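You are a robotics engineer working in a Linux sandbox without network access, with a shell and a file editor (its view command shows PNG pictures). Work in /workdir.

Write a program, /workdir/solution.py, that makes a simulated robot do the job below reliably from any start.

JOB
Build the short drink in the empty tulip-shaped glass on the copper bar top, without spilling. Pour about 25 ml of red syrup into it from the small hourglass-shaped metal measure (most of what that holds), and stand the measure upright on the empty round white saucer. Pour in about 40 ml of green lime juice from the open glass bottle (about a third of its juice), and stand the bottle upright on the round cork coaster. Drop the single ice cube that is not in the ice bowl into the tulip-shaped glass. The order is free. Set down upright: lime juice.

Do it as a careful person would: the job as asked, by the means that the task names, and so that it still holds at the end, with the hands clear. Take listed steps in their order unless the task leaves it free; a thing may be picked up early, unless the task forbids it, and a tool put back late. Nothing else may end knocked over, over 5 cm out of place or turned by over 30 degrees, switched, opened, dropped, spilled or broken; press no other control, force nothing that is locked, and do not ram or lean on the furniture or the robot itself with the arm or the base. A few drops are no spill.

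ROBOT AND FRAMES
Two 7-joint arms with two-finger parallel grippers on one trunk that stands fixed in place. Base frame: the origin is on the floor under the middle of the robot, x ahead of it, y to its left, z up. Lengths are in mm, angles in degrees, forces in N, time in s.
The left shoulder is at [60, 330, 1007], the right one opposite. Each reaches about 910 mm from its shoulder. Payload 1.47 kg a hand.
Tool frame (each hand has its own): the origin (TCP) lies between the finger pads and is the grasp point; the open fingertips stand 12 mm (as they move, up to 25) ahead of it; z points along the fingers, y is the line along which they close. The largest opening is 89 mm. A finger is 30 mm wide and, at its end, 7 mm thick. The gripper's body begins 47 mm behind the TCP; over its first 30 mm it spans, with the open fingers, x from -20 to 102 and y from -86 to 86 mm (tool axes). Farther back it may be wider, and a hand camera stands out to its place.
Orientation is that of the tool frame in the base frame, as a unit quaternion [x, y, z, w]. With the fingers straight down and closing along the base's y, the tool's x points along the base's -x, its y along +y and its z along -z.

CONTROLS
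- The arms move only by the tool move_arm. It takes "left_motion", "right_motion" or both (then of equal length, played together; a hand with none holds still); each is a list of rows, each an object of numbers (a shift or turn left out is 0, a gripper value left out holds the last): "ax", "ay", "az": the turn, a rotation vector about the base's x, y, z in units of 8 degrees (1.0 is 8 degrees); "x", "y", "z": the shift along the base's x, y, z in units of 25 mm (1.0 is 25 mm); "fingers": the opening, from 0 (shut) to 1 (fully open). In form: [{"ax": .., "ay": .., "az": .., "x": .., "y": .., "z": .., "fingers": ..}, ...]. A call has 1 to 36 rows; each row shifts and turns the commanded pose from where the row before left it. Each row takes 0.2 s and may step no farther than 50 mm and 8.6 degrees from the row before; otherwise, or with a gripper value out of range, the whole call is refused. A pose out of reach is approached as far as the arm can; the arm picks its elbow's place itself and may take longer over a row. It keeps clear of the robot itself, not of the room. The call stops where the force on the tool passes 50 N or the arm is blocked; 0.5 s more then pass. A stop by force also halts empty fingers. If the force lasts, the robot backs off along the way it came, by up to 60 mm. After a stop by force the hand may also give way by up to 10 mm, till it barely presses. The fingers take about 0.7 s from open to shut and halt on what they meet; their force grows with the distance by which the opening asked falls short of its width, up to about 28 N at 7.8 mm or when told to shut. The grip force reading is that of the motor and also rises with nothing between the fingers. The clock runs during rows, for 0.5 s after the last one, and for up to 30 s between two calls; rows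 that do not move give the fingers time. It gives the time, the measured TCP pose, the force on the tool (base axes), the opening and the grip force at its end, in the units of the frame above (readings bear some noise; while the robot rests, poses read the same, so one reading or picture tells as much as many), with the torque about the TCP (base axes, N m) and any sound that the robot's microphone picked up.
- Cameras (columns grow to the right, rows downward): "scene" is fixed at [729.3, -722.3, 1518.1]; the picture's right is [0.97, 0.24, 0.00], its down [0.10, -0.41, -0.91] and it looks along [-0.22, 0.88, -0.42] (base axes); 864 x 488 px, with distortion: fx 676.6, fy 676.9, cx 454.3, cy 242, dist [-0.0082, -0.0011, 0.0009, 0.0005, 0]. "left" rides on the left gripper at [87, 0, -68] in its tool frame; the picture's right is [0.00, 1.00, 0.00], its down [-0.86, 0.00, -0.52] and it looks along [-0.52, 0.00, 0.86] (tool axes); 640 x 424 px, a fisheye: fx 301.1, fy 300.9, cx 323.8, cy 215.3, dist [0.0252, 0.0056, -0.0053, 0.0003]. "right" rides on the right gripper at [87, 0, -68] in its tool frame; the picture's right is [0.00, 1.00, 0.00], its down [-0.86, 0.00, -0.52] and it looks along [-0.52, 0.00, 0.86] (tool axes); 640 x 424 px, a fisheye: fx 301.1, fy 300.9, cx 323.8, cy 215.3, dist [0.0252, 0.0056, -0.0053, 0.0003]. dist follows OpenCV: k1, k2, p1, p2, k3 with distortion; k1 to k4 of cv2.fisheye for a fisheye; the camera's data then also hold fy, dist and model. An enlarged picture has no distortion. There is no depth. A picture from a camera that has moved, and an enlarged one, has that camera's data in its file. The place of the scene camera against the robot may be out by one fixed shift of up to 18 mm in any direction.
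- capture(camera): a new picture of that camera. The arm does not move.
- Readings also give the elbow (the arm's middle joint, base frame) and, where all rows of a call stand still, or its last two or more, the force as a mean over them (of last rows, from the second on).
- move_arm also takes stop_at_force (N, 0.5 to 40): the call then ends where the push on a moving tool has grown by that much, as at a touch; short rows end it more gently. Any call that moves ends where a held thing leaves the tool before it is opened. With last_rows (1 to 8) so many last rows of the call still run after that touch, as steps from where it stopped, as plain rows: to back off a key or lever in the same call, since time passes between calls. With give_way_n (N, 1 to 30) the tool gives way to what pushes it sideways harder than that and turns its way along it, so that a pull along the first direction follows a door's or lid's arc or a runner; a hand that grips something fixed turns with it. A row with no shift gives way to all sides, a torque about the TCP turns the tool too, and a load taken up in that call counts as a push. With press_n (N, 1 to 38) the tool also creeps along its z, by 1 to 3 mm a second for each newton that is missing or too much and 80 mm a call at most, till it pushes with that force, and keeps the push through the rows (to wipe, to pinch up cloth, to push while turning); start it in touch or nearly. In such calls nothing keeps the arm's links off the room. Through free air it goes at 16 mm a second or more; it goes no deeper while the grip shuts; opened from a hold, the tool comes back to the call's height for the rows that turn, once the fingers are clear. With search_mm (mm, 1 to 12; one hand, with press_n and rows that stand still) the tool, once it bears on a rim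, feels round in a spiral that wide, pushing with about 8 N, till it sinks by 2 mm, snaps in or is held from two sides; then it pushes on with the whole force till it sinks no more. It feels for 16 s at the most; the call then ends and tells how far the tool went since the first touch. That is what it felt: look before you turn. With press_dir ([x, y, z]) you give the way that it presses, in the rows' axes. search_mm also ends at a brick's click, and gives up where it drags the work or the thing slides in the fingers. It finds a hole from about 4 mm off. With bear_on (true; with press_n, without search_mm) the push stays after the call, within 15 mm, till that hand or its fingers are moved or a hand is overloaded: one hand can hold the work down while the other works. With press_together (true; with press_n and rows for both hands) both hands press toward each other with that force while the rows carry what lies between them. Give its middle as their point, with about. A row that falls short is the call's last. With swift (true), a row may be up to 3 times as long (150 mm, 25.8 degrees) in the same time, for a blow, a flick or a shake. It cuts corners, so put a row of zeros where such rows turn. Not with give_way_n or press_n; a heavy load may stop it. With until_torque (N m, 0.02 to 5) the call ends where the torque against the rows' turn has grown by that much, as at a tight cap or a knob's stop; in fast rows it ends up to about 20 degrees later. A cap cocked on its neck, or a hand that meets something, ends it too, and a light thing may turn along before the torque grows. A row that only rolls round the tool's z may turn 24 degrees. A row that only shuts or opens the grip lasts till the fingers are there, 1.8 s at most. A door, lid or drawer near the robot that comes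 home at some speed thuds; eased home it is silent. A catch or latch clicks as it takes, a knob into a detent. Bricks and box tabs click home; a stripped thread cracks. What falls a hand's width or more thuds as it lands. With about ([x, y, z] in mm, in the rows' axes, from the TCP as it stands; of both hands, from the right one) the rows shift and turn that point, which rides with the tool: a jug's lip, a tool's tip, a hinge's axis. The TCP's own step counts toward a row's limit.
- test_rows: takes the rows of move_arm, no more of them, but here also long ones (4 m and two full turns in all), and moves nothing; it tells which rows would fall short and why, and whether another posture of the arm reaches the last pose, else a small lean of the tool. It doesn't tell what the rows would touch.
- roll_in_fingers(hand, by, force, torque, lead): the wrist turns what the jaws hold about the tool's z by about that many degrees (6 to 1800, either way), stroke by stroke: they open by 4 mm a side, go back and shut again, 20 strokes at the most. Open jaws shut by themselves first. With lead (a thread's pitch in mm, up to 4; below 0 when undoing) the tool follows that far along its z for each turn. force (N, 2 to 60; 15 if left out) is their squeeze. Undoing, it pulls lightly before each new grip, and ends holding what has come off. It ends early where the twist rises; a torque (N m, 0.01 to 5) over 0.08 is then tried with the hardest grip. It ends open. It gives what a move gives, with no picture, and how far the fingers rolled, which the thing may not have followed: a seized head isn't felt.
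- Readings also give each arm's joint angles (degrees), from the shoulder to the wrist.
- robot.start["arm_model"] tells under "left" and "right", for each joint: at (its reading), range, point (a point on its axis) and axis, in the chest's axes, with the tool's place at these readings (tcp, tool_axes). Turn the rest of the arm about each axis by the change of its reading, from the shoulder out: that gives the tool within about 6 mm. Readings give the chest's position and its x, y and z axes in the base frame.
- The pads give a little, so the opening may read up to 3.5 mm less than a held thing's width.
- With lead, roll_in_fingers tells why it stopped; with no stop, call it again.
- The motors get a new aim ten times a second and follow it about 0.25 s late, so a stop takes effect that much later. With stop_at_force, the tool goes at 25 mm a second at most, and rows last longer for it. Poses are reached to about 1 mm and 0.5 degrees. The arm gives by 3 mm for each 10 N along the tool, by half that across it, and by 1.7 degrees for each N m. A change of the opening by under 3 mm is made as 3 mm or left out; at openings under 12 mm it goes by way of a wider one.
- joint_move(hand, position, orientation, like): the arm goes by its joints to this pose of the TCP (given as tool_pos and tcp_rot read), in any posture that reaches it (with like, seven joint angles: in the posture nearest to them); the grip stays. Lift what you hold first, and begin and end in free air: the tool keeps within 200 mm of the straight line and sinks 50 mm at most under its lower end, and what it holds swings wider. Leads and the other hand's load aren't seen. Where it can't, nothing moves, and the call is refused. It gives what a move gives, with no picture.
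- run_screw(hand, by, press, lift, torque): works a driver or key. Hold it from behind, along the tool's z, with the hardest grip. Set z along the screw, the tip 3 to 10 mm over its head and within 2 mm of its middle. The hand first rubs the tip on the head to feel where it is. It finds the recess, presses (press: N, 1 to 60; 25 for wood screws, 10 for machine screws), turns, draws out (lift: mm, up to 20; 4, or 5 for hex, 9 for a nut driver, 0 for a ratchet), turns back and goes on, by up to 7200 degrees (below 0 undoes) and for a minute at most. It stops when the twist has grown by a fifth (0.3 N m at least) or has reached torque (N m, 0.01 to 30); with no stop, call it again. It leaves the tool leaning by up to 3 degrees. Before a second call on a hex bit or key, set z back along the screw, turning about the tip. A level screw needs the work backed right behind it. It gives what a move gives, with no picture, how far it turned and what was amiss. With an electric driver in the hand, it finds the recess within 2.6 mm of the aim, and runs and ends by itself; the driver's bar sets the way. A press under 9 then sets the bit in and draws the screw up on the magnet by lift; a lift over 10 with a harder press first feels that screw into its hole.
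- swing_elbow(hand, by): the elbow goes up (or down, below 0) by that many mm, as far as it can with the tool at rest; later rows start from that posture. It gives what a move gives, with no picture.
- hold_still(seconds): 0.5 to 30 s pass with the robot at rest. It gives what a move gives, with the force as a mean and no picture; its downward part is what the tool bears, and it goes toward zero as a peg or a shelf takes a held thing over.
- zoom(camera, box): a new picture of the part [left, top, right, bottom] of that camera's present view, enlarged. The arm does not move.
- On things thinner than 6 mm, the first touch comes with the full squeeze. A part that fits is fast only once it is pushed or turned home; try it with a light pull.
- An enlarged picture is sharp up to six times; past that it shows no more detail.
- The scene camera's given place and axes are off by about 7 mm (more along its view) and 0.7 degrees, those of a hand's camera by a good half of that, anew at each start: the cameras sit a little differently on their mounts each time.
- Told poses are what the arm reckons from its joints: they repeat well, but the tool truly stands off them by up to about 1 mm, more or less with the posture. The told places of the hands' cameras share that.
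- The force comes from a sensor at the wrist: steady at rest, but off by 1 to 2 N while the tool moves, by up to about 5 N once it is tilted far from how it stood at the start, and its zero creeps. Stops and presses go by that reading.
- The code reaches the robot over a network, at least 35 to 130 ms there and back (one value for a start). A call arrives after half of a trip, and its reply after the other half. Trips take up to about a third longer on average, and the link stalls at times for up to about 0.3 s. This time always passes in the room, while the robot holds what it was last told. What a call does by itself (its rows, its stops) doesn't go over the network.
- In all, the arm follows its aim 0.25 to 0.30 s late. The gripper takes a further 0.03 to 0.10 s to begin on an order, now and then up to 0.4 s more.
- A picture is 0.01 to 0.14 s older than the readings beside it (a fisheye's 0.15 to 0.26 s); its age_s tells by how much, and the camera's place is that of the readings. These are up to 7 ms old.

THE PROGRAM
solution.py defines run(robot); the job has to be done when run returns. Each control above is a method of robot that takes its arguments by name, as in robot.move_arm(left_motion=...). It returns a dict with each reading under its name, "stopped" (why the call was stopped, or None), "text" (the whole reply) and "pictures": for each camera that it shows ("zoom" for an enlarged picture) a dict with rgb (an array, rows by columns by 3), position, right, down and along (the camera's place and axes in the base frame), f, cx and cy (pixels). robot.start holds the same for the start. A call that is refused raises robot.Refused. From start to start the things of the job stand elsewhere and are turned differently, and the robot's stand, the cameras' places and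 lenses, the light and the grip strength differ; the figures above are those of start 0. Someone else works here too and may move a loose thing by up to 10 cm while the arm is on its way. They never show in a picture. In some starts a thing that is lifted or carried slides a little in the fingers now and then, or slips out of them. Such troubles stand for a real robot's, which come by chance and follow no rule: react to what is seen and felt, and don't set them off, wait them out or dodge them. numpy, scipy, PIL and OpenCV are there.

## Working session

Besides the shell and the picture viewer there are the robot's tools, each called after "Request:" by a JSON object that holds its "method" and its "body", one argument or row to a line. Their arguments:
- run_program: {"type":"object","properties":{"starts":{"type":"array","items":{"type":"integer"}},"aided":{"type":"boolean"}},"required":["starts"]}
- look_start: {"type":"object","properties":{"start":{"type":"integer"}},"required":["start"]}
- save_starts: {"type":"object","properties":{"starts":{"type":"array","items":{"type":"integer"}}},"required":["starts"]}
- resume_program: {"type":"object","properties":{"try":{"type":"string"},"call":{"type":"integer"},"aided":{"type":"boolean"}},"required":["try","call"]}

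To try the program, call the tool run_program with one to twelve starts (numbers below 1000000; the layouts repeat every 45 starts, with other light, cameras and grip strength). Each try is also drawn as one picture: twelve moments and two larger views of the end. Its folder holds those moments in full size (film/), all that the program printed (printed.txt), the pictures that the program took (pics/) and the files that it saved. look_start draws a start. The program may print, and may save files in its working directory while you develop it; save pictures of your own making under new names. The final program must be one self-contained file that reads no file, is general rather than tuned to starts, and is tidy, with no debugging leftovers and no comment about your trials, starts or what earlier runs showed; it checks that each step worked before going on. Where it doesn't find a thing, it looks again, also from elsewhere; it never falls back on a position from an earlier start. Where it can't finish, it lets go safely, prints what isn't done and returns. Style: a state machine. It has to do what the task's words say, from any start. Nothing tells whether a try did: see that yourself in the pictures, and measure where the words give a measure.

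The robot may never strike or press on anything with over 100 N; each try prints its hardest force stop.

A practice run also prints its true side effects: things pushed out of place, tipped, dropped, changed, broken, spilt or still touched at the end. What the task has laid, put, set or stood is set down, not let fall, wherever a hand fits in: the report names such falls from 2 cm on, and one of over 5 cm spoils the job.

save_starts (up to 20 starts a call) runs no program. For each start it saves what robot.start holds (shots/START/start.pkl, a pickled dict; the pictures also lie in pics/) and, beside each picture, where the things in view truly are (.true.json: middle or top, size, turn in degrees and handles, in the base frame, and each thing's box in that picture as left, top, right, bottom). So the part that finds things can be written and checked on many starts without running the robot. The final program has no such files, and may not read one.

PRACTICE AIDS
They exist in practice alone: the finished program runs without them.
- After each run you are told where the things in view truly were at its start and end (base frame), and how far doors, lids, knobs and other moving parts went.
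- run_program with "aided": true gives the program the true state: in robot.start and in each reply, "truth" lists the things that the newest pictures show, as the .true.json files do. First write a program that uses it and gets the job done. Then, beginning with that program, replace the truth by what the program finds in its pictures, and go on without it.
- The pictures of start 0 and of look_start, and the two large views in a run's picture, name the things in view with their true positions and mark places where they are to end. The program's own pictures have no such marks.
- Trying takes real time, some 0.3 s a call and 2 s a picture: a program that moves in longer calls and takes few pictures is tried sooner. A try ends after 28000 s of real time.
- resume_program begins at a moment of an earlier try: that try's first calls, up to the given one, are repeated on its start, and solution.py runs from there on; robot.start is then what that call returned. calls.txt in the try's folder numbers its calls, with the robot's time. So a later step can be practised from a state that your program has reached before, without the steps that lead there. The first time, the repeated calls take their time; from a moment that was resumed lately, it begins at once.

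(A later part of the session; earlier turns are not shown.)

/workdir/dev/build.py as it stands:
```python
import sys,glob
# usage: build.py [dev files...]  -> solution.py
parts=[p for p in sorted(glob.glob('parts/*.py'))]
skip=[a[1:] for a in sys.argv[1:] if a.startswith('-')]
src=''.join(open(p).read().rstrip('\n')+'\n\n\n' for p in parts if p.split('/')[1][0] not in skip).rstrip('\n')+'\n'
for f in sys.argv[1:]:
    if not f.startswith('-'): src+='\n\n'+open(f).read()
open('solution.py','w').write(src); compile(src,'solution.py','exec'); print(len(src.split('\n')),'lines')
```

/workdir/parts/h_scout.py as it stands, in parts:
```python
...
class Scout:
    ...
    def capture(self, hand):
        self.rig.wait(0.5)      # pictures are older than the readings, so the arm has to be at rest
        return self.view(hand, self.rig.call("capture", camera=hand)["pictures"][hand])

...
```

View /workdir/view/a.png

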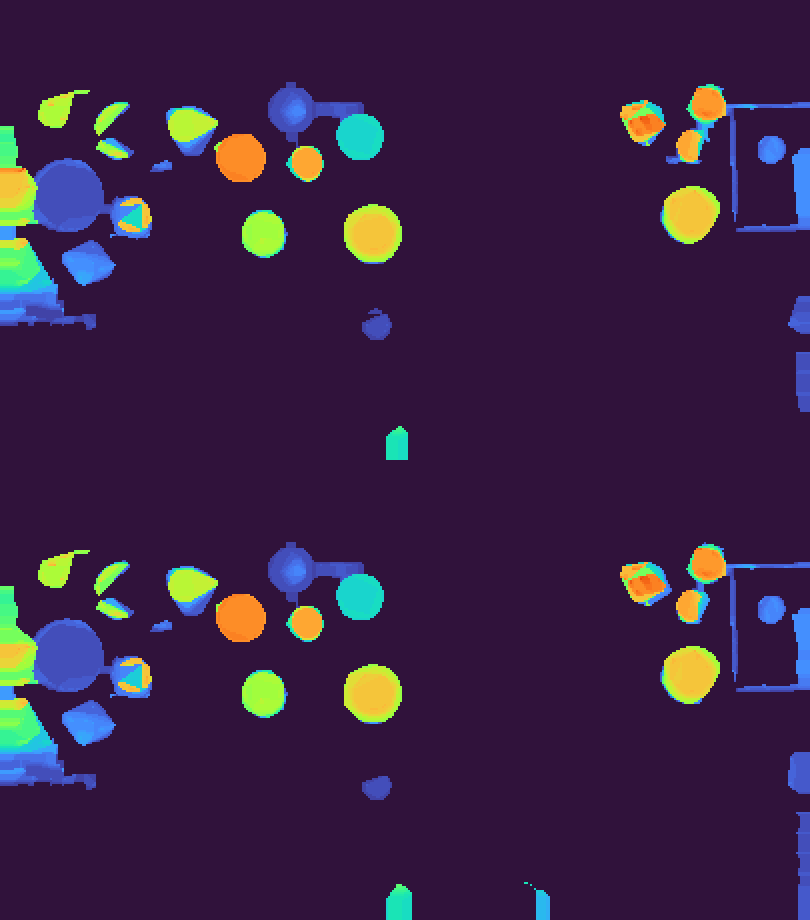

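Request:
{"method": "run_program", "body": {
  "starts": [18,19,20,21,22,23],
  "aided": true
}}

```text
start 18: the program ran to its end; ended at 699 s after 416 calls; force stops 0; side effects: none; picture: runs/036_start18/film.png
truly, at the start (base frame, mm): spirit measure middle [691.0, 17.0, 984.0], turned -40.0 degrees; tulip glass middle [455.0, 48.0, 995.0], turned -134.0 degrees; saucer middle [886.0, 225.0, 950.0], turned 49.0 degrees; lime juice bottle middle [462.0, 170.0, 1025.0], turned -50.0 degrees; coaster middle [840.0, -3.0, 943.0], turned -178.0 degrees; ice cube middle [401.0, -138.0, 952.0], turned -30.0 degrees; mint sprig middle [438.0, 340.0, 1106.0], turned 64.0 degrees; long mocktail middle [438.0, 340.0, 1018.0], turned 90.0 degrees; nozzle cap middle [489.0, 436.0, 1113.0], turned 90.0 degrees; bottle cap middle [406.0, 466.0, 1106.0], turned 100.0 degrees; nozzle cap middle [525.0, -338.0, 1113.0], turned 90.0 degrees; juice cup middle [472.0, -232.0, 975.0], turned 90.0 degrees; tea syrup bottle middle [489.0, 436.0, 1021.0], turned 90.0 degrees; hibiscus syrup bottle middle [525.0, -338.0, 1021.0], turned 90.0 degrees; glass bottle middle [406.0, 466.0, 1025.0], turned 100.0 degrees; cocktail strainer middle [418.0, -321.0, 947.0], turned 90.0 degrees
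truly, at the end (base frame, mm): spirit measure middle [888.0, 225.0, 990.0], turned -57.0 degrees; tulip glass middle [455.0, 48.0, 995.0], turned -134.0 degrees; saucer middle [886.0, 225.0, 950.0], turned 49.0 degrees; lime juice bottle middle [840.0, -4.0, 1030.0], turned -46.0 degrees; coaster middle [840.0, -3.0, 943.0], turned -178.0 degrees; ice cube middle [452.0, 42.0, 969.0], turned -6.0 degrees; bottle cap middle [406.0, 466.0, 1106.0], turned 100.0 degrees; tea carafe middle [460.0, -710.0, 1065.0], turned 90.0 degrees; nozzle cap middle [489.0, 436.0, 1113.0], turned 90.0 degrees; shaker top middle [450.0, -585.0, 1004.0], turned 90.0 degrees; tin lid middle [627.0, 435.0, 1085.0], turned 59.0 degrees; steel straw middle [415.0, -860.0, 1044.0], turned -144.0 degrees; highball glass middle [630.0, -685.0, 1018.0], turned 90.0 degrees; shaker tin middle [515.0, -470.0, 1027.0], turned 90.0 degrees; lime middle [495.0, 591.0, 968.0], turned 93.0 degrees; nozzle cap middle [525.0, -338.0, 1113.0], turned 90.0 degrees
Setback in state POUR: the drink does not show.

start 19: the program ran to its end; ended at 2393 s after 1905 calls; force stops 0; side effects: jigger tipped; spilled 35 ml or g; jigger was dropped, not set down; something was spilt; picture: runs/036_start19/film.png
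truly, at the start (base frame, mm): spirit measure middle [579.0, 361.0, 984.0], turned -156.0 degrees; tulip glass middle [393.0, 20.0, 995.0], turned 34.0 degrees; saucer middle [869.0, 358.0, 950.0], turned -108.0 degrees; lime juice bottle middle [439.0, 234.0, 1025.0], turned 51.0 degrees; coaster middle [708.0, 162.0, 943.0], turned 52.0 degrees; ice cube middle [577.0, 129.0, 952.0], turned -1.0 degrees; mint sprig middle [438.0, 440.0, 1106.0], turned 64.0 degrees; nozzle cap middle [525.0, -238.0, 1113.0], turned 90.0 degrees; bottle cap middle [406.0, 566.0, 1106.0], turned 100.0 degrees; nozzle cap middle [489.0, 536.0, 1113.0], turned 90.0 degrees; long mocktail middle [438.0, 440.0, 1018.0], turned 90.0 degrees; shaker tin middle [515.0, -370.0, 1027.0], turned 90.0 degrees; shaker top middle [450.0, -485.0, 1004.0], turned 90.0 degrees; hibiscus syrup bottle middle [525.0, -238.0, 1021.0], turned 90.0 degrees; cocktail strainer middle [418.0, -221.0, 947.0], turned 90.0 degrees; tea syrup bottle middle [489.0, 536.0, 1021.0], turned 90.0 degrees
truly, at the end (base frame, mm): spirit measure middle [547.0, 398.0, 960.0], turned -108.0 degrees; tulip glass middle [393.0, 20.0, 995.0], turned 34.0 degrees; saucer middle [869.0, 358.0, 950.0], turned -108.0 degrees; lime juice bottle middle [439.0, 234.0, 1025.0], turned 51.0 degrees; coaster middle [708.0, 162.0, 943.0], turned 52.0 degrees; ice cube middle [577.0, 129.0, 952.0], turned -1.0 degrees; nozzle cap middle [489.0, 536.0, 1113.0], turned 90.0 degrees; bottle cap middle [406.0, 566.0, 1106.0], turned 100.0 degrees; tin lid middle [627.0, 535.0, 1085.0], turned 59.0 degrees; steel straw middle [435.0, -730.0, 1043.0], turned 108.0 degrees; steel straw middle [440.0, -738.0, 1043.0], turned -38.0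 degrees; tea carafe middle [460.0, -610.0, 1065.0], turned 90.0 degrees; mint sprig middle [438.0, 440.0, 1106.0], turned 64.0 degrees; steel straw middle [414.0, -760.0, 1044.0], turned -144.0 degrees; tea syrup bottle middle [489.0, 536.0, 1021.0], turned 90.0 degrees; glass bottle middle [406.0, 566.0, 1025.0], turned 100.0 degrees
Setback in state BRING: the left arm did not get through: stopped in row 13 (left hand): the held thing left the tool; the commanded pose is now the measured one.
Setback in state SURVEY: not found: measure.
Setback in state SURVEY: not found: measure.
Setback in state SURVEY: not found: measure.
Setback in state SURVEY: not found: measure.
Setback in state SURVEY: not found: measure.
Setback in state SURVEY: not found: measure.
Not done: pouring from the measure, pouring from the bottle, getting the cube to the glass, getting the measure to the saucer, getting the bottle to the coaster.

start 20: the program ran to its end; ended at 1452 s after 941 calls; force stops 0; side effects: tulip broken; spilled 21 ml or g; something was spilt; picture: runs/036_start20/film.png
truly, at the start (base frame, mm): spirit measure middle [726.0, 145.0, 984.0], turned -126.0 degrees; tulip glass middle [409.0, -10.0, 995.0], turned 42.0 degrees; saucer middle [898.0, 310.0, 950.0], turned -152.0 degrees; lime juice bottle middle [635.0, 145.0, 1025.0], turned 5.0 degrees; coaster middle [796.0, 44.0, 943.0], turned 78.0 degrees; ice cube middle [397.0, -116.0, 952.0], turned 101.0 degrees; nozzle cap middle [525.0, -288.0, 1113.0], turned 90.0 degrees; mint sprig middle [438.0, 390.0, 1106.0], turned 64.0 degrees; juice cup middle [472.0, -182.0, 975.0], turned 90.0 degrees; hibiscus syrup bottle middle [525.0, -288.0, 1021.0], turned 90.0 degrees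; cocktail strainer middle [418.0, -271.0, 947.0], turned 90.0 degrees; long mocktail middle [438.0, 390.0, 1018.0], turned 90.0 degrees; tin lid middle [666.0, -156.0, 1085.0], turned 118.0 degrees; bottle cap middle [406.0, 516.0, 1106.0], turned 100.0 degrees; nozzle cap middle [489.0, 486.0, 1113.0], turned 90.0 degrees; tea tin middle [666.0, -156.0, 1015.0], turned 118.0 degrees
truly, at the end (base frame, mm): spirit measure middle [904.0, 320.0, 990.0], turned -148.0 degrees; saucer middle [898.0, 310.0, 950.0], turned -152.0 degrees; lime juice bottle middle [552.0, -34.0, 1025.0], turned 13.0 degrees; coaster middle [796.0, 44.0, 943.0], turned 78.0 degrees; ice cube middle [397.0, -116.0, 952.0], turned 101.0 degrees; bottle cap middle [406.0, 516.0, 1106.0], turned 100.0 degrees; nozzle cap middle [489.0, 486.0, 1113.0], turned 90.0 degrees; tea carafe middle [460.0, -660.0, 1065.0], turned 90.0 degrees; steel straw middle [435.0, -780.0, 1043.0], turned 108.0 degrees; steel straw middle [440.0, -788.0, 1043.0], turned -38.0 degrees; tin lid middle [627.0, 485.0, 1085.0], turned 59.0 degrees; steel straw middle [415.0, -810.0, 1044.0], turned -144.0 degrees; shaker top middle [450.0, -535.0, 1004.0], turned 90.0 degrees; mint sprig middle [438.0, 390.0, 1106.0], turned 64.0 degrees; highball glass middle [630.0, -635.0, 1018.0], turned 90.0 degrees; tea syrup bottle middle [489.0, 486.0, 1021.0], turned 90.0 degrees
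Setback in state STAND: the measure is not seen where it was.
Setback in state BRING: no way to pour from the bottle.
Setback in state POUR: the glass is not seen where it was.
Setback in state PLAN: no way was found to do the job.
Setback in state PLAN: no way was found to do the job.
Setback in state PLAN: no way was found to do the job.
Setback in state PLAN: no way was found to do the job.
Not done: pouring from the bottle, getting the cube to the glass, getting the bottle to the coaster.

start 21: the program ran to its end; ended at 2419 s after 1926 calls; force stops 0; side effects: jigger tipped; spilled 35 ml or g; something was spilt; picture: runs/036_start21/film.png
truly, at the start (base frame, mm): spirit measure middle [781.0, 357.0, 984.0], turned 59.0 degrees; tulip glass middle [556.0, 251.0, 995.0], turned 58.0 degrees; saucer middle [767.0, 502.0, 950.0], turned -167.0 degrees; lime juice bottle middle [567.0, 509.0, 1025.0], turned 56.0 degrees; coaster middle [889.0, 218.0, 943.0], turned -42.0 degrees; ice cube middle [436.0, 126.0, 952.0], turned -128.0 degrees; nozzle cap middle [525.0, -88.0, 1113.0], turned 90.0 degrees; mint sprig middle [438.0, 590.0, 1106.0], turned 64.0 degrees; juice cup middle [472.0, 18.0, 975.0], turned 90.0 degrees; hibiscus syrup bottle middle [525.0, -88.0, 1021.0], turned 90.0 degrees; cocktail strainer middle [418.0, -71.0, 947.0], turned 90.0 degrees; bottle cap middle [406.0, 716.0, 1106.0], turned 100.0 degrees; long mocktail middle [438.0, 590.0, 1018.0], turned 90.0 degrees; nozzle cap middle [489.0, 686.0, 1113.0], turned 90.0 degrees; shaker tin middle [515.0, -220.0, 1027.0], turned 90.0 degrees; tin lid middle [666.0, 44.0, 1085.0], turned 118.0 degrees
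truly, at the end (base frame, mm): spirit measure middle [824.0, 303.0, 960.0], turned 7.0 degrees; tulip glass middle [556.0, 251.0, 995.0], turned 58.0 degrees; saucer middle [767.0, 502.0, 950.0], turned -167.0 degrees; lime juice bottle middle [567.0, 509.0, 1025.0], turned 56.0 degrees; coaster middle [889.0, 218.0, 943.0], turned -42.0 degrees; ice cube middle [436.0, 126.0, 952.0], turned -128.0 degrees; nozzle cap middle [489.0, 686.0, 1113.0], turned 90.0 degrees; mint sprig middle [438.0, 590.0, 1106.0], turned 64.0 degrees; bottle cap middle [406.0, 716.0, 1106.0], turned 100.0 degrees; tin lid middle [627.0, 685.0, 1085.0], turned 59.0 degrees; steel straw middle [440.0, -588.0, 1043.0], turned -38.0 degrees; steel straw middle [415.0, -610.0, 1044.0], turned -144.0 degrees; steel straw middle [435.0, -580.0, 1043.0], turned 108.0 degrees; tea syrup bottle middle [489.0, 686.0, 1021.0], turned 90.0 degrees; glass bottle middle [406.0, 716.0, 1025.0], turned 100.0 degrees; ice cube middle [450.0, -746.0, 1007.0], turned 144.0 degrees
Setback in state BRING: the left arm did not get through: stopped in row 9 (left hand): the held thing left the tool; the commanded pose is now the measured one.
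Setback in state SURVEY: not found: measure.
Setback in state SURVEY: not found: measure.
Setback in state SURVEY: not found: measure.
Setback in state SURVEY: not found: measure.
Setback in state SURVEY: not found: measure.
Setback in state SURVEY: not found: measure.
Not done: pouring from the measure, pouring from the bottle, getting the cube to the glass, getting the measure to the saucer, getting the bottle to the coaster.

start 22: the program ran to its end; ended at 448 s after 246 calls; force stops 0; side effects: mint was pushed out of place; mocktail was pushed out of place; picture: runs/036_start22/film.png
truly, at the start (base frame, mm): spirit measure middle [690.0, 424.0, 984.0], turned -123.0 degrees; tulip glass middle [578.0, 117.0, 995.0], turned -152.0 degrees; saucer middle [867.0, 416.0, 950.0], turned -115.0 degrees; lime juice bottle middle [440.0, 348.0, 1025.0], turned 57.0 degrees; coaster middle [803.0, 86.0, 943.0], turned 170.0 degrees; ice cube middle [395.0, 155.0, 952.0], turned -118.0 degrees; nozzle cap middle [525.0, -188.0, 1113.0], turned 90.0 degrees; juice cup middle [472.0, -82.0, 975.0], turned 90.0 degrees; hibiscus syrup bottle middle [525.0, -188.0, 1021.0], turned 90.0 degrees; cocktail strainer middle [418.0, -171.0, 947.0], turned 90.0 degrees; tin lid middle [666.0, -56.0, 1085.0], turned 118.0 degrees; mint sprig middle [438.0, 490.0, 1106.0], turned 64.0 degrees; tea tin middle [666.0, -56.0, 1015.0], turned 118.0 degrees; shaker tin middle [515.0, -320.0, 1027.0], turned 90.0 degrees
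truly, at the end (base frame, mm): spirit measure middle [868.0, 421.0, 990.0], turned -161.0 degrees; tulip glass middle [578.0, 117.0, 995.0], turned -152.0 degrees; saucer middle [867.0, 416.0, 950.0], turned -115.0 degrees; lime juice bottle middle [804.0, 88.0, 1030.0], turned -52.0 degrees; coaster middle [802.0, 88.0, 943.0], turned 170.0 degrees; nozzle cap middle [490.0, 589.0, 1113.0], turned 89.0 degrees; bottle cap middle [406.0, 616.0, 1106.0], turned 100.0 degrees; tin lid middle [627.0, 585.0, 1085.0], turned 59.0 degrees; steel straw middle [440.0, -688.0, 1043.0], turned -38.0 degrees; steel straw middle [435.0, -680.0, 1043.0], turned 108.0 degrees; steel straw middle [415.0, -710.0, 1044.0], turned -144.0 degrees; tea carafe middle [460.0, -560.0, 1065.0], turned 90.0 degrees; tea syrup bottle middle [490.0, 589.0, 1021.0], turned 89.0 degrees; glass bottle middle [406.0, 616.0, 1025.0], turned 100.0 degrees; straw pot middle [425.0, -695.0, 1002.0], turned 90.0 degrees; long mocktail middle [456.0, 538.0, 1018.0], turned 104.0 degrees

start 23: the program ran to its end; ended at 431 s after 240 calls; force stops 0; side effects: none; picture: runs/036_start23/film.png
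truly, at the start (base frame, mm): spirit measure middle [558.0, -188.0, 984.0], turned 163.0 degrees; tulip glass middle [426.0, -358.0, 995.0], turned 20.0 degrees; saucer middle [842.0, -203.0, 950.0], turned -62.0 degrees; lime juice bottle middle [404.0, -187.0, 1025.0], turned -84.0 degrees; coaster middle [667.0, -405.0, 943.0], turned -75.0 degrees; ice cube middle [465.0, -270.0, 952.0], turned -46.0 degrees; mint sprig middle [438.0, -10.0, 1106.0], turned 64.0 degrees; bottle cap middle [406.0, 116.0, 1106.0], turned 100.0 degrees; nozzle cap middle [489.0, 86.0, 1113.0], turned 90.0 degrees; long mocktail middle [438.0, -10.0, 1018.0], turned 90.0 degrees; glass bottle middle [406.0, 116.0, 1025.0], turned 100.0 degrees; tea syrup bottle middle [489.0, 86.0, 1021.0], turned 90.0 degrees; tin lid middle [627.0, 85.0, 1085.0], turned 59.0 degrees; tea tin middle [627.0, 85.0, 1015.0], turned 59.0 degrees; lime middle [495.0, 241.0, 968.0], turned 93.0 degrees
truly, at the end (base frame, mm): spirit measure middle [845.0, -202.0, 990.0], turned 125.0 degrees; tulip glass middle [426.0, -358.0, 995.0], turned 20.0 degrees; saucer middle [842.0, -203.0, 950.0], turned -62.0 degrees; lime juice bottle middle [669.0, -404.0, 1030.0], turned -121.0 degrees; coaster middle [667.0, -405.0, 943.0], turned -75.0 degrees; nozzle cap middle [525.0, -688.0, 1113.0], turned 90.0 degrees; tin lid middle [666.0, -556.0, 1085.0], turned 118.0 degrees; hibiscus syrup bottle middle [525.0, -688.0, 1021.0], turned 90.0 degrees; shaker tin middle [515.0, -820.0, 1027.0], turned 90.0 degrees; juice cup middle [472.0, -582.0, 975.0], turned 90.0 degrees; tea tin middle [666.0, -556.0, 1015.0], turned 118.0 degrees; cardamom jar middle [665.0, -775.0, 1000.0], turned 90.0 degrees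; cocktail strainer middle [418.0, -671.0, 947.0], turned 90.0 degrees; shaker top middle [450.0, -935.0, 1004.0], turned 90.0 degrees
```

```bash
cd /workdir; for s in 19 21; do grep -v "find \|step \|refused" runs/036_start$s/log.txt | head -14 | cut -c1-190; echo; done; grep -v "find " runs/036_start20/log.txt | head -75 | cut -c1-190
```

```text
   3 #0 t0.0 SURVEY
 273 #110 t134.0 PLAN
 327 #110 t134.0    plan mLP>S w43 p50 c5.3 | bLP>S w71 p20 c5.2 | cL>S w26 p48 c3.4
 327 #110 t134.0 TAKE
 343 #116 t171.5    confirm measure match 0.32 off [-1.  -1.8] err [-2.3 -2.1]
 352 #119 t179.6 BRING measure left width 41.9
 363 #120 t184.4     move_arm ['stopped in row 13 (left hand): the held thing left the tool; the commanded pose is now the measured one']
 363 #120 t184.4   TROUBLE the left arm did not get through: stopped in row 13 (left hand): the held thing left the tool; the commanded pose is now the measured one
 363 #120 t184.4 RECOVER measure left width 7.9
 380 #126 t195.9 SURVEY
 797 #437 t586.3   TROUBLE not found: measure
 797 #437 t586.3 RECOVER
 797 #437 t586.3 SURVEY
1150 #737 t950.4   TROUBLE not found: measure

   3 #0 t0.0 SURVEY
 263 #107 t128.7 PLAN
 308 #107 t128.7    plan mLP>S w43 p55 c4.2 | bLP>S w71 p20 c5.1 | cR>S w26 p45 c3.5
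 308 #107 t128.7 TAKE
 325 #111 t164.0    confirm measure match 0.30 off [-1.1  0.5] err [-2.2 -0. ]
 334 #114 t171.7 BRING measure left width 43.6
 343 #115 t176.0     move_arm ['stopped in row 9 (left hand): the held thing left the tool; the commanded pose is now the measured one']
 343 #115 t176.0   TROUBLE the left arm did not get through: stopped in row 9 (left hand): the held thing left the tool; the commanded pose is now the measured one
 343 #115 t176.0 RECOVER measure left width 0.0
 356 #119 t185.5 SURVEY
 814 #410 t545.9   TROUBLE not found: measure
 814 #410 t545.9 RECOVER
 814 #410 t545.9 SURVEY
1257 #715 t926.3   TROUBLE not found: measure

   2 #0 t0.0 SURVEY
  18 #18 t22.7    step right to [-112.7  -49.8   14.3  118.3   63.   112.9  -82.8] got [-105.6  -48.5   12.3  118.8   60.3  108.6  -80.5] off 28
 281 #108 t133.4 PLAN
 334 #108 t133.4    plan bL>[555 -25] w50 p43 c1.8 | mLP>S w43 p40 c4.9 | bLP>S w71 p14 c4.5 | cR>S w26 p47 c4.1
 334 #108 t133.4 TAKE
 351 #114 t172.2    confirm bottle match 0.34 off [-0.6 -0.3] err [-1.8 -0.7]
 357 #117 t180.6 DELIVER bottle left width 49.2
 364 #120 t187.7 STAND bottle left width 49.2
 369 #121 t192.2    lowered [ 0.1 -0.5  1.3]
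 376 #125 t197.7    confirm bottle match 0.32 off [-0.3 -2.1] err [-1.3 -0.6]
 383 #128 t203.9 TAKE
 397 #136 t215.4    confirm measure match 0.47 off [-0.  -0.7] err [-1.5 -0.2]
 410 #139 t224.0 BRING measure left width 42.3
 446 #142 t242.2 POUR measure left width 41.6
 462 #146 t250.0    watch right away 645 elev 28 from -116 hidden 0.00
 463 #147 t250.0    confirm glass match 0.32 off [-1.4 -4.6] err [-2.4 -4.8]
 464 #148 t250.0    held measure match 0.21 swing 1.6 foot [-13.2   0.    7.7] | true tilt 1 middle [ 1.6 -0.1  2.3]
 466 #149 t250.0    level 0.0 = 0.0 ml, tilt 0.2
 489 #154 t259.2    level 20.3 = 29.3 ml, tilt 0.3
 499 #157 t264.9 DELIVER measure left width 41.2
 544 #161 t288.0 STAND measure left width 41.2
 554 #163 t293.5    watch right away 810 elev 33 from -114 hidden 0.00
 556 #164 t293.5    confirm saucer match 0.57 off [ 0.1 -2. ] err [-1.1 -1.8]
 575 #167 t303.7    lowered [-0.1 -0.4  4.6]
 584 #171 t309.4    confirm measure match 0.35 off [5.7 9.6] err [-1.5 -0.2]
 584 #171 t309.4   TROUBLE the measure is not seen where it was
 584 #171 t309.4 RECOVER measure left width 70.8
 594 #176 t318.0 SURVEY
 617 #191 t337.8    step left to [-133.5  -49.9   15.8  120.4   60.8  115.2  -84.3] got [-125.7  -48.6   13.4  121.1   58.   110.3  -81.7] off 31
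 619 #192 t339.0    step left to [-127.2  -60.9   12.5  125.6   70.4  120.8  -82.9] got [-119.7  -59.8   11.4  126.    67.5  114.9  -80.7] off 34
 623 #195 t342.4    step left to [-125.4  -46.3    6.4  113.1   61.8  113.8  -76.1] got [-118.2  -45.8    4.3  113.4   59.   109.8  -74. ] off 27
 799 #282 t449.4 PLAN
 811 #282 t449.4    plan bLP>S w71 p17 c4.5 | cL>S w26 p61 c4.3
 811 #282 t449.4 TAKE
 849 #287 t487.0    confirm bottle match 0.40 off [ 0.4 -0.8] err [-0.8 -0.7]
 855 #290 t494.3 BRING bottle left width 70.4
 864 #292 t502.1 POUR bottle left width 70.4
 872 #297 t509.7    watch right away 619 elev 40 from -105 hidden 0.00
 873 #298 t509.7    confirm glass match 0.28 off [ 0.8 -4. ] err [-0.2 -4.5]
 874 #299 t509.7    held bottle match 0.36 swing 12.9 foot [ 9.7 -0.   8.6] | true tilt 0 middle [-0.1  0.3 -1.2]
 881 #303 t516.7 BRING bottle left width 70.4
 884 #303 t516.7   TROUBLE no way to pour from the bottle
 884 #303 t516.7 RECOVER bottle left width 70.4
 903 #311 t537.2    lowered [-0.  -0.4 12.7]
 916 #316 t547.5 SURVEY
 936 #331 t565.9    step right to [-112.9  -53.9   12.8  120.3   60.7  114.4  -81.8] got [-106.1  -52.9   11.1  120.9   58.1  110.   -79.3] off 29
 944 #334 t573.2    step left to [-123.1  -81.4   -5.7  127.2   73.1  146.4  -67.5] got [  54.3  -45.4   -1.6  111.4  143.4  -77.6 -136.2] off 524
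 956 #342 t581.9    refused joint_move was refused: it found no way there; nothing moved
 956 #342 t581.9    step left to [103.6  11.9 -83.   85.8  51.2  30.1 -33.8] got [  59.3  -13.2  -15.    86.7  149.9  -68.7 -142.5] off inf
 999 #372 t620.5    step right to [ -78.2  -46.    20.4  110.9   66.7  134.1 -104.6] got [ -71.4  -44.6   18.5  111.5   64.4  129.8 -102.5] off 26
1085 #410 t666.3 PLAN
1097 #410 t666.3    plan bLP>S w71 p17 c4.6 | cR>S w26 p49 c4.6
1097 #410 t666.3 TAKE
1134 #415 t703.5    confirm bottle match 0.38 off [1.1 0.8] err [-0.8  0.7]
1145 #418 t711.8 BRING bottle left width 68.8
1159 #419 t720.3    MOVED tulip glass [409.0, -10.0, 995.0] [-5338.0, 10748.0, -60051.0]
1159 #420 t720.3     move_arm ['heard: crash']
1163 #421 t721.8 POUR bottle left width 68.8
1173 #424 t728.2    watch right away 693 elev 36 from -87 hidden 0.00
1177 #425 t728.2    confirm glass match 0.09 off [-13.3  -4.7] err [  5732.8 -10762.9]
1177 #425 t728.2   TROUBLE the glass is not seen where it was
1177 #425 t728.2 RECOVER bottle left width 68.8
1212 #434 t747.5    lowered [-0.   0.  24.5]
1232 #439 t759.0 SURVEY
1531 #545 t899.1    step left to [-130.   -47.1   14.5  113.4   62.   121.6  -89.3] got [-122.1  -45.8   12.2  113.9   59.   116.8  -87.1] off 30
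1554 #553 t910.5    step right to [-128.6  -60.3   11.4  119.7   65.1  135.6  -92. ] got [-91.2 -56.5   5.  123.4  52.7 109.9 -77.5] off 161
1560 #555 t911.6    refused joint_move was refused: it found no way there; nothing moved
1560 #555 t911.6    step left to [-121.9  -73.1   -6.4  118.7   60.8  146.4  -75.6] got [-122.   -45.7   12.1  113.9   59.   116.8  -86.9] off inf
1561 #555 t911.6    refused joint_move was refused: it found no way there; nothing moved
1561 #555 t911.6    step left to [-121.9  -73.1   -6.4  118.7   60.8  146.4  -75.6] got [-122.   -45.7   12.1  113.9   59.   116.8  -86.9] off inf
1563 #555 t911.6    refused joint_move was refused: it found no way there; nothing moved
1563 #555 t911.6    step left to [-121.9  -73.1   -6.4  118.7   60.8  146.4  -75.6] got [-122.   -45.7   12.1  113.9   59.   116.8  -86.9] off inf
1565 #555 t911.6    refused joint_move was refused: it found no way there; nothing moved
1565 #555 t911.6    step left to [-121.9  -73.1   -6.4  118.7   60.8  146.4  -75.6] got [-122.   -45.7   12.1  113.9   59.   116.8  -86.9] off inf
1566 #555 t911.6    refused joint_move was refused: it found no way there; nothing moved
```

```bash
cd /workdir; grep -v "find " runs/036_start22/log.txt | cut -c1-190; echo; grep -v "find " runs/036_start18/log.txt | cut -c1-150 | sed -n '3,200p' | grep "level\|watch\|TROUBLE\|top\|plan\|held"; echo;  grep "level\|watch\|TROUBLE\|top\|plan\|held" runs/036_start23/log.txt | cut -c1-150
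```

```text
   2 #0 t0.0 SURVEY
  11 #11 t14.0    step left to [-127.   -60.4   13.7  121.2   68.3  121.4  -81.5] got [-119.5  -59.1   12.6  122.    65.4  115.8  -79.3] off 34
  18 #18 t22.7    step right to [-112.7  -49.8   14.3  118.3   63.   112.9  -82.8] got [-105.7  -48.6   12.2  118.9   60.3  108.5  -80.7] off 28
 265 #110 t126.9 PLAN
 308 #110 t126.9    plan mLP>S w43 p40 c4.7 | bLP>S w71 p20 c6.0 | cR>S w26 p53 c3.5
 308 #110 t126.9 TAKE
 324 #115 t164.3    confirm measure match 0.28 off [1.  1.7] err [2.9 1.5]
 332 #118 t172.4 BRING measure left width 43.1
 354 #120 t185.7 POUR measure left width 41.9
 363 #122 t190.8    watch right away 718 elev 37 from -90 hidden 0.00
 364 #123 t190.8    confirm glass match 0.35 off [ 0.6 -5.3] err [ 1.6 -6.1]
 366 #124 t190.8    held measure match 0.47 swing -0.2 foot [-0.5 -0.  -0.4] | true tilt 1 middle [-1.2 -0.7 -1.2]
 367 #125 t190.8    level 0.0 = 0.0 ml, tilt 0.1
 389 #130 t199.8    level 20.1 = 28.7 ml, tilt 0.2
 393 #131 t203.6 DELIVER measure left width 41.9
 413 #134 t222.0 STAND measure left width 41.5
 419 #136 t227.3    watch right away 654 elev 38 from -113 hidden 0.00
 420 #137 t227.3    confirm saucer match 0.57 off [-1.6 -4.4] err [ 0.9 -4.2]
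 429 #139 t235.8    lowered [-0.1  0.7  1.9]
 434 #143 t240.9    confirm measure match 0.33 off [1.6 4.8] err [ 3.1 -0. ]
 440 #146 t248.2 TAKE
 451 #154 t262.1    confirm bottle match 0.35 off [0.9 1.4] err [2.6 1.3]
 456 #157 t269.1 BRING bottle left width 68.5
 470 #160 t280.3 POUR bottle left width 68.5
 476 #162 t285.3    watch right away 675 elev 41 from -89 hidden 0.00
 477 #163 t285.3    confirm glass match 0.37 off [ 1.2 -5.4] err [ 2.2 -6.2]
 479 #164 t285.3    held bottle match 0.37 swing 0.2 foot [-0.3 -0.   0.1] | true tilt 0 middle [-0.7 -1.3 -0.8]
 480 #165 t285.3    level 19.9 = 28.1 ml, tilt 0.2
 506 #170 t298.7    level 19.9 = 28.1 ml, tilt 79.2
 535 #174 t306.2    level 20.3 = 29.3 ml, tilt 79.2
 569 #178 t314.0    level 15.1 = 14.5 ml, tilt 79.2
 600 #182 t322.0    level 31.3 = 63.3 ml, tilt 79.3
 631 #186 t330.2    level 16.0 = 16.9 ml, tilt 79.2
 661 #190 t338.6    level 38.3 = 83.4 ml, tilt 79.0
 672 #192 t345.9 DELIVER bottle left width 68.5
 686 #195 t357.2     move_arm ['the left forearm leant on something, up to 8 N']
 686 #195 t357.2 STAND bottle left width 68.5
 692 #197 t361.4    watch right away 578 elev 46 from -102 hidden 0.38
 693 #198 t361.4    confirm coaster match 0.46 off [-1.  -4.3] err [ 0.9 -4.7]
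 711 #201 t370.2    lowered [-0.4 -0.1  3.2]
 714 #203 t374.6     move_arm ['heard: thud']
 716 #205 t375.7    confirm bottle match 0.36 off [-0.7  0.8] err [ 0.2 -1.6]
 726 #214 t390.8 TAKE
 734 #221 t401.1    confirm cube match 0.64 off [ 0.2 -1.9] err [ 1.5 -1.7]
 741 #225 t410.8 DELIVER cube right width 26.0
 748 #228 t419.4 DROP cube right width 26.0
 756 #233 t428.4    watch left away 616 elev 26 from 134 hidden 0.00
 757 #234 t428.4    confirm glass match 0.30 off [-2.  1.] err [-1.   0.2]
 764 #240 t435.3    top changed 0.99, pale before 0.27 after 0.50
 773 #246 t447.7 END [] set()

 328 #112 t131.3    plan mLP>S w43 p14 c5.2 | bRP>S w71 p20 c5.1 | cL>S w26 p45 c3.3
 394 #127 t202.1    watch right away 763 elev 37 from -89 hidden 0.00
 397 #129 t202.1    held measure match 0.38 swing -0.7 foot [ 0.6 -0.   2.3] | true tilt 1 middle [ 0.8 -0.4  1.1]
 399 #130 t202.1    level 0.0 = 0.0 ml, tilt 0.3
 421 #135 t210.9    level 20.0 = 28.4 ml, tilt 0.1
 450 #143 t239.6    watch right away 770 elev 30 from -111 hidden 0.00
 505 #171 t293.6    watch left away 650 elev 43 from 102 hidden 0.00
 508 #173 t293.6    held bottle match 0.37 swing 0.8 foot [ 1.3 -0.  -0.8] | true tilt 0 middle [-0.1 -0.1 -1.3]
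 509 #174 t293.6    level 18.7 = 24.5 ml, tilt 0.2
 532 #179 t306.9    level 18.6 = 24.2 ml, tilt 79.5
 549 #183 t314.5    level 18.6 = 24.2 ml, tilt 79.3
 582 #187 t322.2    level 0.0 = 0.0 ml, tilt 79.0
 594 #188 t326.7   TROUBLE the drink does not show
 775 #309 t481.1    plan bRP>S w71 p16 c5.4 | cL>S w26 p48 c3.4
 816 #325 t542.6    watch left away 802 elev 35 from 115 hidden 0.00
 819 #327 t542.6    held bottle match 0.33 swing 0.3 foot [ 1.6  0.  -0.7] | true tilt 0 middle [-0.2 -0.3 -1.9]
 821 #328 t542.6    level 26.2 = 47.9 ml, tilt 0.2
 841 #333 t555.9    level 26.9 = 50.0 ml, tilt 79.1
 860 #337 t563.1    level 26.6 = 49.1 ml, tilt 79.4
 878 #341 t570.6    level 26.7 = 49.4 ml, tilt 79.4
 905 #345 t578.5    level 27.0 = 50.4 ml, tilt 79.2
 932 #349 t586.2    level 30.7 = 61.6 ml, tilt 79.1
 965 #362 t617.0    watch left away 850 elev 36 from 130 hidden 0.38
1008 #393 t675.5    watch right away 652 elev 37 from -88 hidden 0.00
1024 #400 t682.3    top changed 0.70, pale before 0.29 after 0.50

 298 #108 t130.4    plan mRP>S w43 p41 c4.9 | bRP>S w71 p9 c5.9 | cR>S w26 p57 c3.6
 359 #122 t195.6    watch left away 754 elev 33 from 76 hidden 0.00
 362 #124 t195.6    held measure match 0.34 swing 1.8 foot [ 3.7 -0.   2.2] | true tilt 0 middle [-0.3  0.2 -0.2]
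 364 #125 t195.6    level 0.0 = 0.0 ml, tilt 0.2
 384 #130 t204.7    level 20.6 = 30.2 ml, tilt 0.3
 421 #139 t236.7    watch left away 672 elev 38 from 121 hidden 0.12
 476 #166 t289.0    watch left away 689 elev 37 from 84 hidden 0.00
 478 #168 t289.0    held bottle match 0.48 swing -0.3 foot [-0.4 -0.   5.8] | true tilt 1 middle [-0.6 -0.1  0.4]
 479 #169 t289.0    level 20.2 = 29.0 ml, tilt 0.4
 505 #174 t302.2    level 20.1 = 28.7 ml, tilt 79.2
 524 #178 t309.8    level 20.3 = 29.3 ml, tilt 79.2
 553 #182 t317.6    level 26.4 = 48.5 ml, tilt 79.3
 582 #186 t325.5    level 30.9 = 62.2 ml, tilt 79.0
 609 #190 t333.7    level 34.3 = 72.1 ml, tilt 78.9
 642 #198 t357.3    watch left away 769 elev 35 from 98 hidden 0.88
 687 #226 t409.1    watch left away 661 elev 38 from 95 hidden 0.00
 695 #233 t416.3    top changed 0.55, pale before 0.01 after 0.46
```

```bash
cd /workdir; sed -n 110,118p runs/036_start21/calls.txt | cut -c1-200; sed -n 116,122p runs/036_start19/calls.txt | cut -c1-200; cat > dev/x_exp.py <<'E'
def run(robot):
    LOG=open('log.txt','w'); np.set_printoptions(precision=1,suppress=True,linewidth=200)
    hand='left'
    def show(r):
        p=np.array(r[hand+'_tool_pos']); R=Rotation.from_quat(r[hand+'_tcp_rot']).as_matrix()
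        t=[t for t in r.get('truth',[]) if t['name']=='spirit measure']
        print('t%.1f'%r['clock'],p,'w',r[hand+'_grip_width'],'F',r[hand+'_gripper_force'],r[hand+'_wrist_force'],*((np.array(t[0]['centre'])-p,'tilt',t[0]['tilt'],t[0]['foot_top_z']) if t else ()),r['stopped'],file=LOG,flush=True)
    show(robot.start); show(robot.capture(camera=hand))
    for i in range(14):
        r=robot.move_arm(**{hand+'_motion':[{'z':0.2},{'z':0.2}]}); show(r)
        if i%3==0: robot.capture(camera=hand)
        if r['stopped']: break
E
python3 dev/build.py dev/x_exp.py
```

```text
110 164.0 s hold_still
111 164.1 s capture
112 166.9 s move_arm
113 169.3 s move_arm
114 171.7 s move_arm
115 176.0 s move_arm
116 177.6 s hold_still
117 179.6 s move_arm
118 182.2 s move_arm
116 171.6 s capture
117 174.4 s move_arm
118 177.2 s move_arm
119 179.6 s move_arm
120 184.4 s move_arm
121 186.0 s hold_still
122 188.0 s move_arm
1886 lines
```

View /workdir/runs/036_start22/film.png

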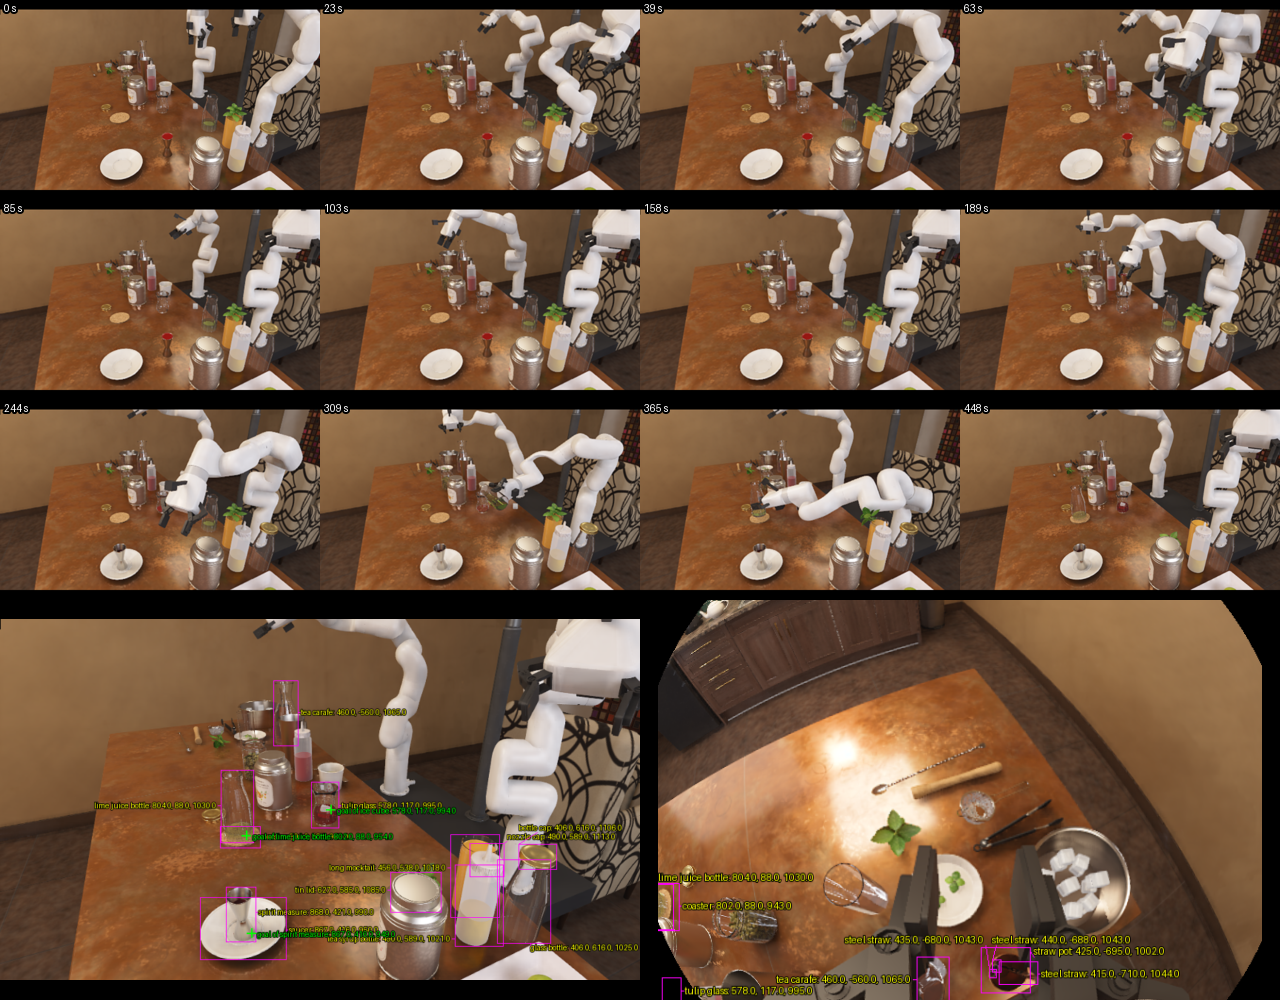

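Request:
{"method": "resume_program", "body": {
  "try": "036_start21",
  "call": 114,
  "aided": true
}}

```text
start 21: the program crashed; ended at 172 s after 1 calls; force stops 0; side effects: jigger is still touched; picture: runs/037_start21/film.png
truly, at the start (base frame, mm): spirit measure middle [781.0, 357.0, 984.0], turned 59.0 degrees; tulip glass middle [556.0, 251.0, 995.0], turned 58.0 degrees; saucer middle [767.0, 502.0, 950.0], turned -167.0 degrees; lime juice bottle middle [567.0, 509.0, 1025.0], turned 56.0 degrees; coaster middle [889.0, 218.0, 943.0], turned -42.0 degrees; ice cube middle [436.0, 126.0, 952.0], turned -128.0 degrees; nozzle cap middle [525.0, -88.0, 1113.0], turned 90.0 degrees; mint sprig middle [438.0, 590.0, 1106.0], turned 64.0 degrees; juice cup middle [472.0, 18.0, 975.0], turned 90.0 degrees; hibiscus syrup bottle middle [525.0, -88.0, 1021.0], turned 90.0 degrees; cocktail strainer middle [418.0, -71.0, 947.0], turned 90.0 degrees; bottle cap middle [406.0, 716.0, 1106.0], turned 100.0 degrees; long mocktail middle [438.0, 590.0, 1018.0], turned 90.0 degrees; nozzle cap middle [489.0, 686.0, 1113.0], turned 90.0 degrees; shaker tin middle [515.0, -220.0, 1027.0], turned 90.0 degrees; tin lid middle [666.0, 44.0, 1085.0], turned 118.0 degrees
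truly, at the end (base frame, mm): spirit measure middle [781.0, 357.0, 1010.0], turned 59.0 degrees; tulip glass middle [556.0, 251.0, 995.0], turned 58.0 degrees; saucer middle [767.0, 502.0, 950.0], turned -167.0 degrees; lime juice bottle middle [567.0, 509.0, 1025.0], turned 56.0 degrees; coaster middle [889.0, 218.0, 943.0], turned -42.0 degrees; ice cube middle [436.0, 126.0, 952.0], turned -128.0 degrees; tin lid middle [666.0, 44.0, 1085.0], turned 118.0 degrees; bottle cap middle [850.0, 50.0, 946.0], turned 90.0 degrees; tea tin middle [666.0, 44.0, 1015.0], turned 118.0 degrees; steel straw middle [440.0, -588.0, 1043.0], turned -38.0 degrees; steel straw middle [415.0, -610.0, 1044.0], turned -144.0 degrees; steel straw middle [435.0, -580.0, 1043.0], turned 108.0 degrees; tin lid middle [627.0, 685.0, 1085.0], turned 59.0 degrees; tea tin middle [627.0, 685.0, 1015.0], turned 59.0 degrees; ice cube middle [450.0, -746.0, 1007.0], turned 144.0 degrees; ice cube middle [539.0, -783.0, 1007.0], turned -18.0 degrees
Traceback (most recent call last):
  File "solution.py", line 1881, in run
    show(robot.start); show(robot.capture(camera=hand))
                       ~~~~^^^^^^^^^^^^^^^^^^^^^^^^^^^^
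  File "solution.py", line 1878, in show
    p=np.array(r[hand+'_tool_pos']); R=Rotation.from_quat(r[hand+'_tcp_rot']).as_matrix()
               ~^^^^^^^^^^^^^^^^^^
KeyError: 'left_tool_pos'
```

```bash
cd /workdir; sed -i 's/; show(robot.capture(camera=hand))/; robot.capture(camera=hand)/' dev/x_exp.py; python3 dev/build.py dev/x_exp.py
```

```text
1886 lines
```

Request:
{"method": "resume_program", "body": {
  "try": "036_start21",
  "call": 114,
  "aided": true
}}

```text
start 21: the program ran to its end; ended at 175 s after 5 calls; force stops 0; side effects: jigger tipped; spilled 21 ml or g; something was spilt; picture: runs/038_start21/film.png
truly, at the start (base frame, mm): spirit measure middle [781.0, 357.0, 984.0], turned 59.0 degrees; tulip glass middle [556.0, 251.0, 995.0], turned 58.0 degrees; saucer middle [767.0, 502.0, 950.0], turned -167.0 degrees; lime juice bottle middle [567.0, 509.0, 1025.0], turned 56.0 degrees; coaster middle [889.0, 218.0, 943.0], turned -42.0 degrees; ice cube middle [436.0, 126.0, 952.0], turned -128.0 degrees; nozzle cap middle [525.0, -88.0, 1113.0], turned 90.0 degrees; mint sprig middle [438.0, 590.0, 1106.0], turned 64.0 degrees; juice cup middle [472.0, 18.0, 975.0], turned 90.0 degrees; hibiscus syrup bottle middle [525.0, -88.0, 1021.0], turned 90.0 degrees; cocktail strainer middle [418.0, -71.0, 947.0], turned 90.0 degrees; bottle cap middle [406.0, 716.0, 1106.0], turned 100.0 degrees; long mocktail middle [438.0, 590.0, 1018.0], turned 90.0 degrees; nozzle cap middle [489.0, 686.0, 1113.0], turned 90.0 degrees; shaker tin middle [515.0, -220.0, 1027.0], turned 90.0 degrees; tin lid middle [666.0, 44.0, 1085.0], turned 118.0 degrees
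truly, at the end (base frame, mm): spirit measure middle [747.0, 415.0, 970.0], turned 35.0 degrees; tulip glass middle [556.0, 251.0, 995.0], turned 58.0 degrees; saucer middle [767.0, 502.0, 950.0], turned -169.0 degrees; lime juice bottle middle [567.0, 509.0, 1025.0], turned 56.0 degrees; coaster middle [889.0, 218.0, 943.0], turned -42.0 degrees; ice cube middle [436.0, 126.0, 952.0], turned -128.0 degrees; tin lid middle [666.0, 44.0, 1085.0], turned 118.0 degrees; tea tin middle [666.0, 44.0, 1015.0], turned 118.0 degrees; bottle cap middle [850.0, 50.0, 946.0], turned 90.0 degrees; steel straw middle [440.0, -588.0, 1043.0], turned -38.0 degrees; steel straw middle [415.0, -610.0, 1044.0], turned -144.0 degrees; steel straw middle [435.0, -580.0, 1043.0], turned 108.0 degrees; tin lid middle [627.0, 685.0, 1085.0], turned 59.0 degrees; tea tin middle [627.0, 685.0, 1015.0], turned 59.0 degrees; ice cube middle [450.0, -746.0, 1007.0], turned 144.0 degrees; ice cube middle [539.0, -783.0, 1007.0], turned -18.0 degrees
```

```bash
cd /workdir; cat runs/038_start21/log.txt
```

```text
t171.7 [ 773.9  355.6 1056.8] w 43.6 F 19.7 [-0.1, 0.5, -1.0] [  7.1   1.4 -46.8] tilt 0 [965.0, 1054.0] None
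t172.9 [ 774.1  355.6 1066.7] w 43.6 F 19.7 [-0.1, 0.3, -1.3] [  6.9   1.4 -47.7] tilt 0 [975.0, 1064.0] None
t174.0 [ 774.2  355.9 1077.7] w 43.6 F 0.1 [0.0, 0.3, -0.3] [  1.8  11.1 -82.7] tilt 8 [948.0, 1043.0] None
t174.6 [ 774.1  355.5 1077.7] w 0.0 F 18.4 [-0.2, 0.2, -0.4] [ -27.1   59.5 -107.7] tilt 74 [933.0, 1007.0] stopped in row 1 (left hand): the held thing left the tool; the commanded pose is now the measured one
```

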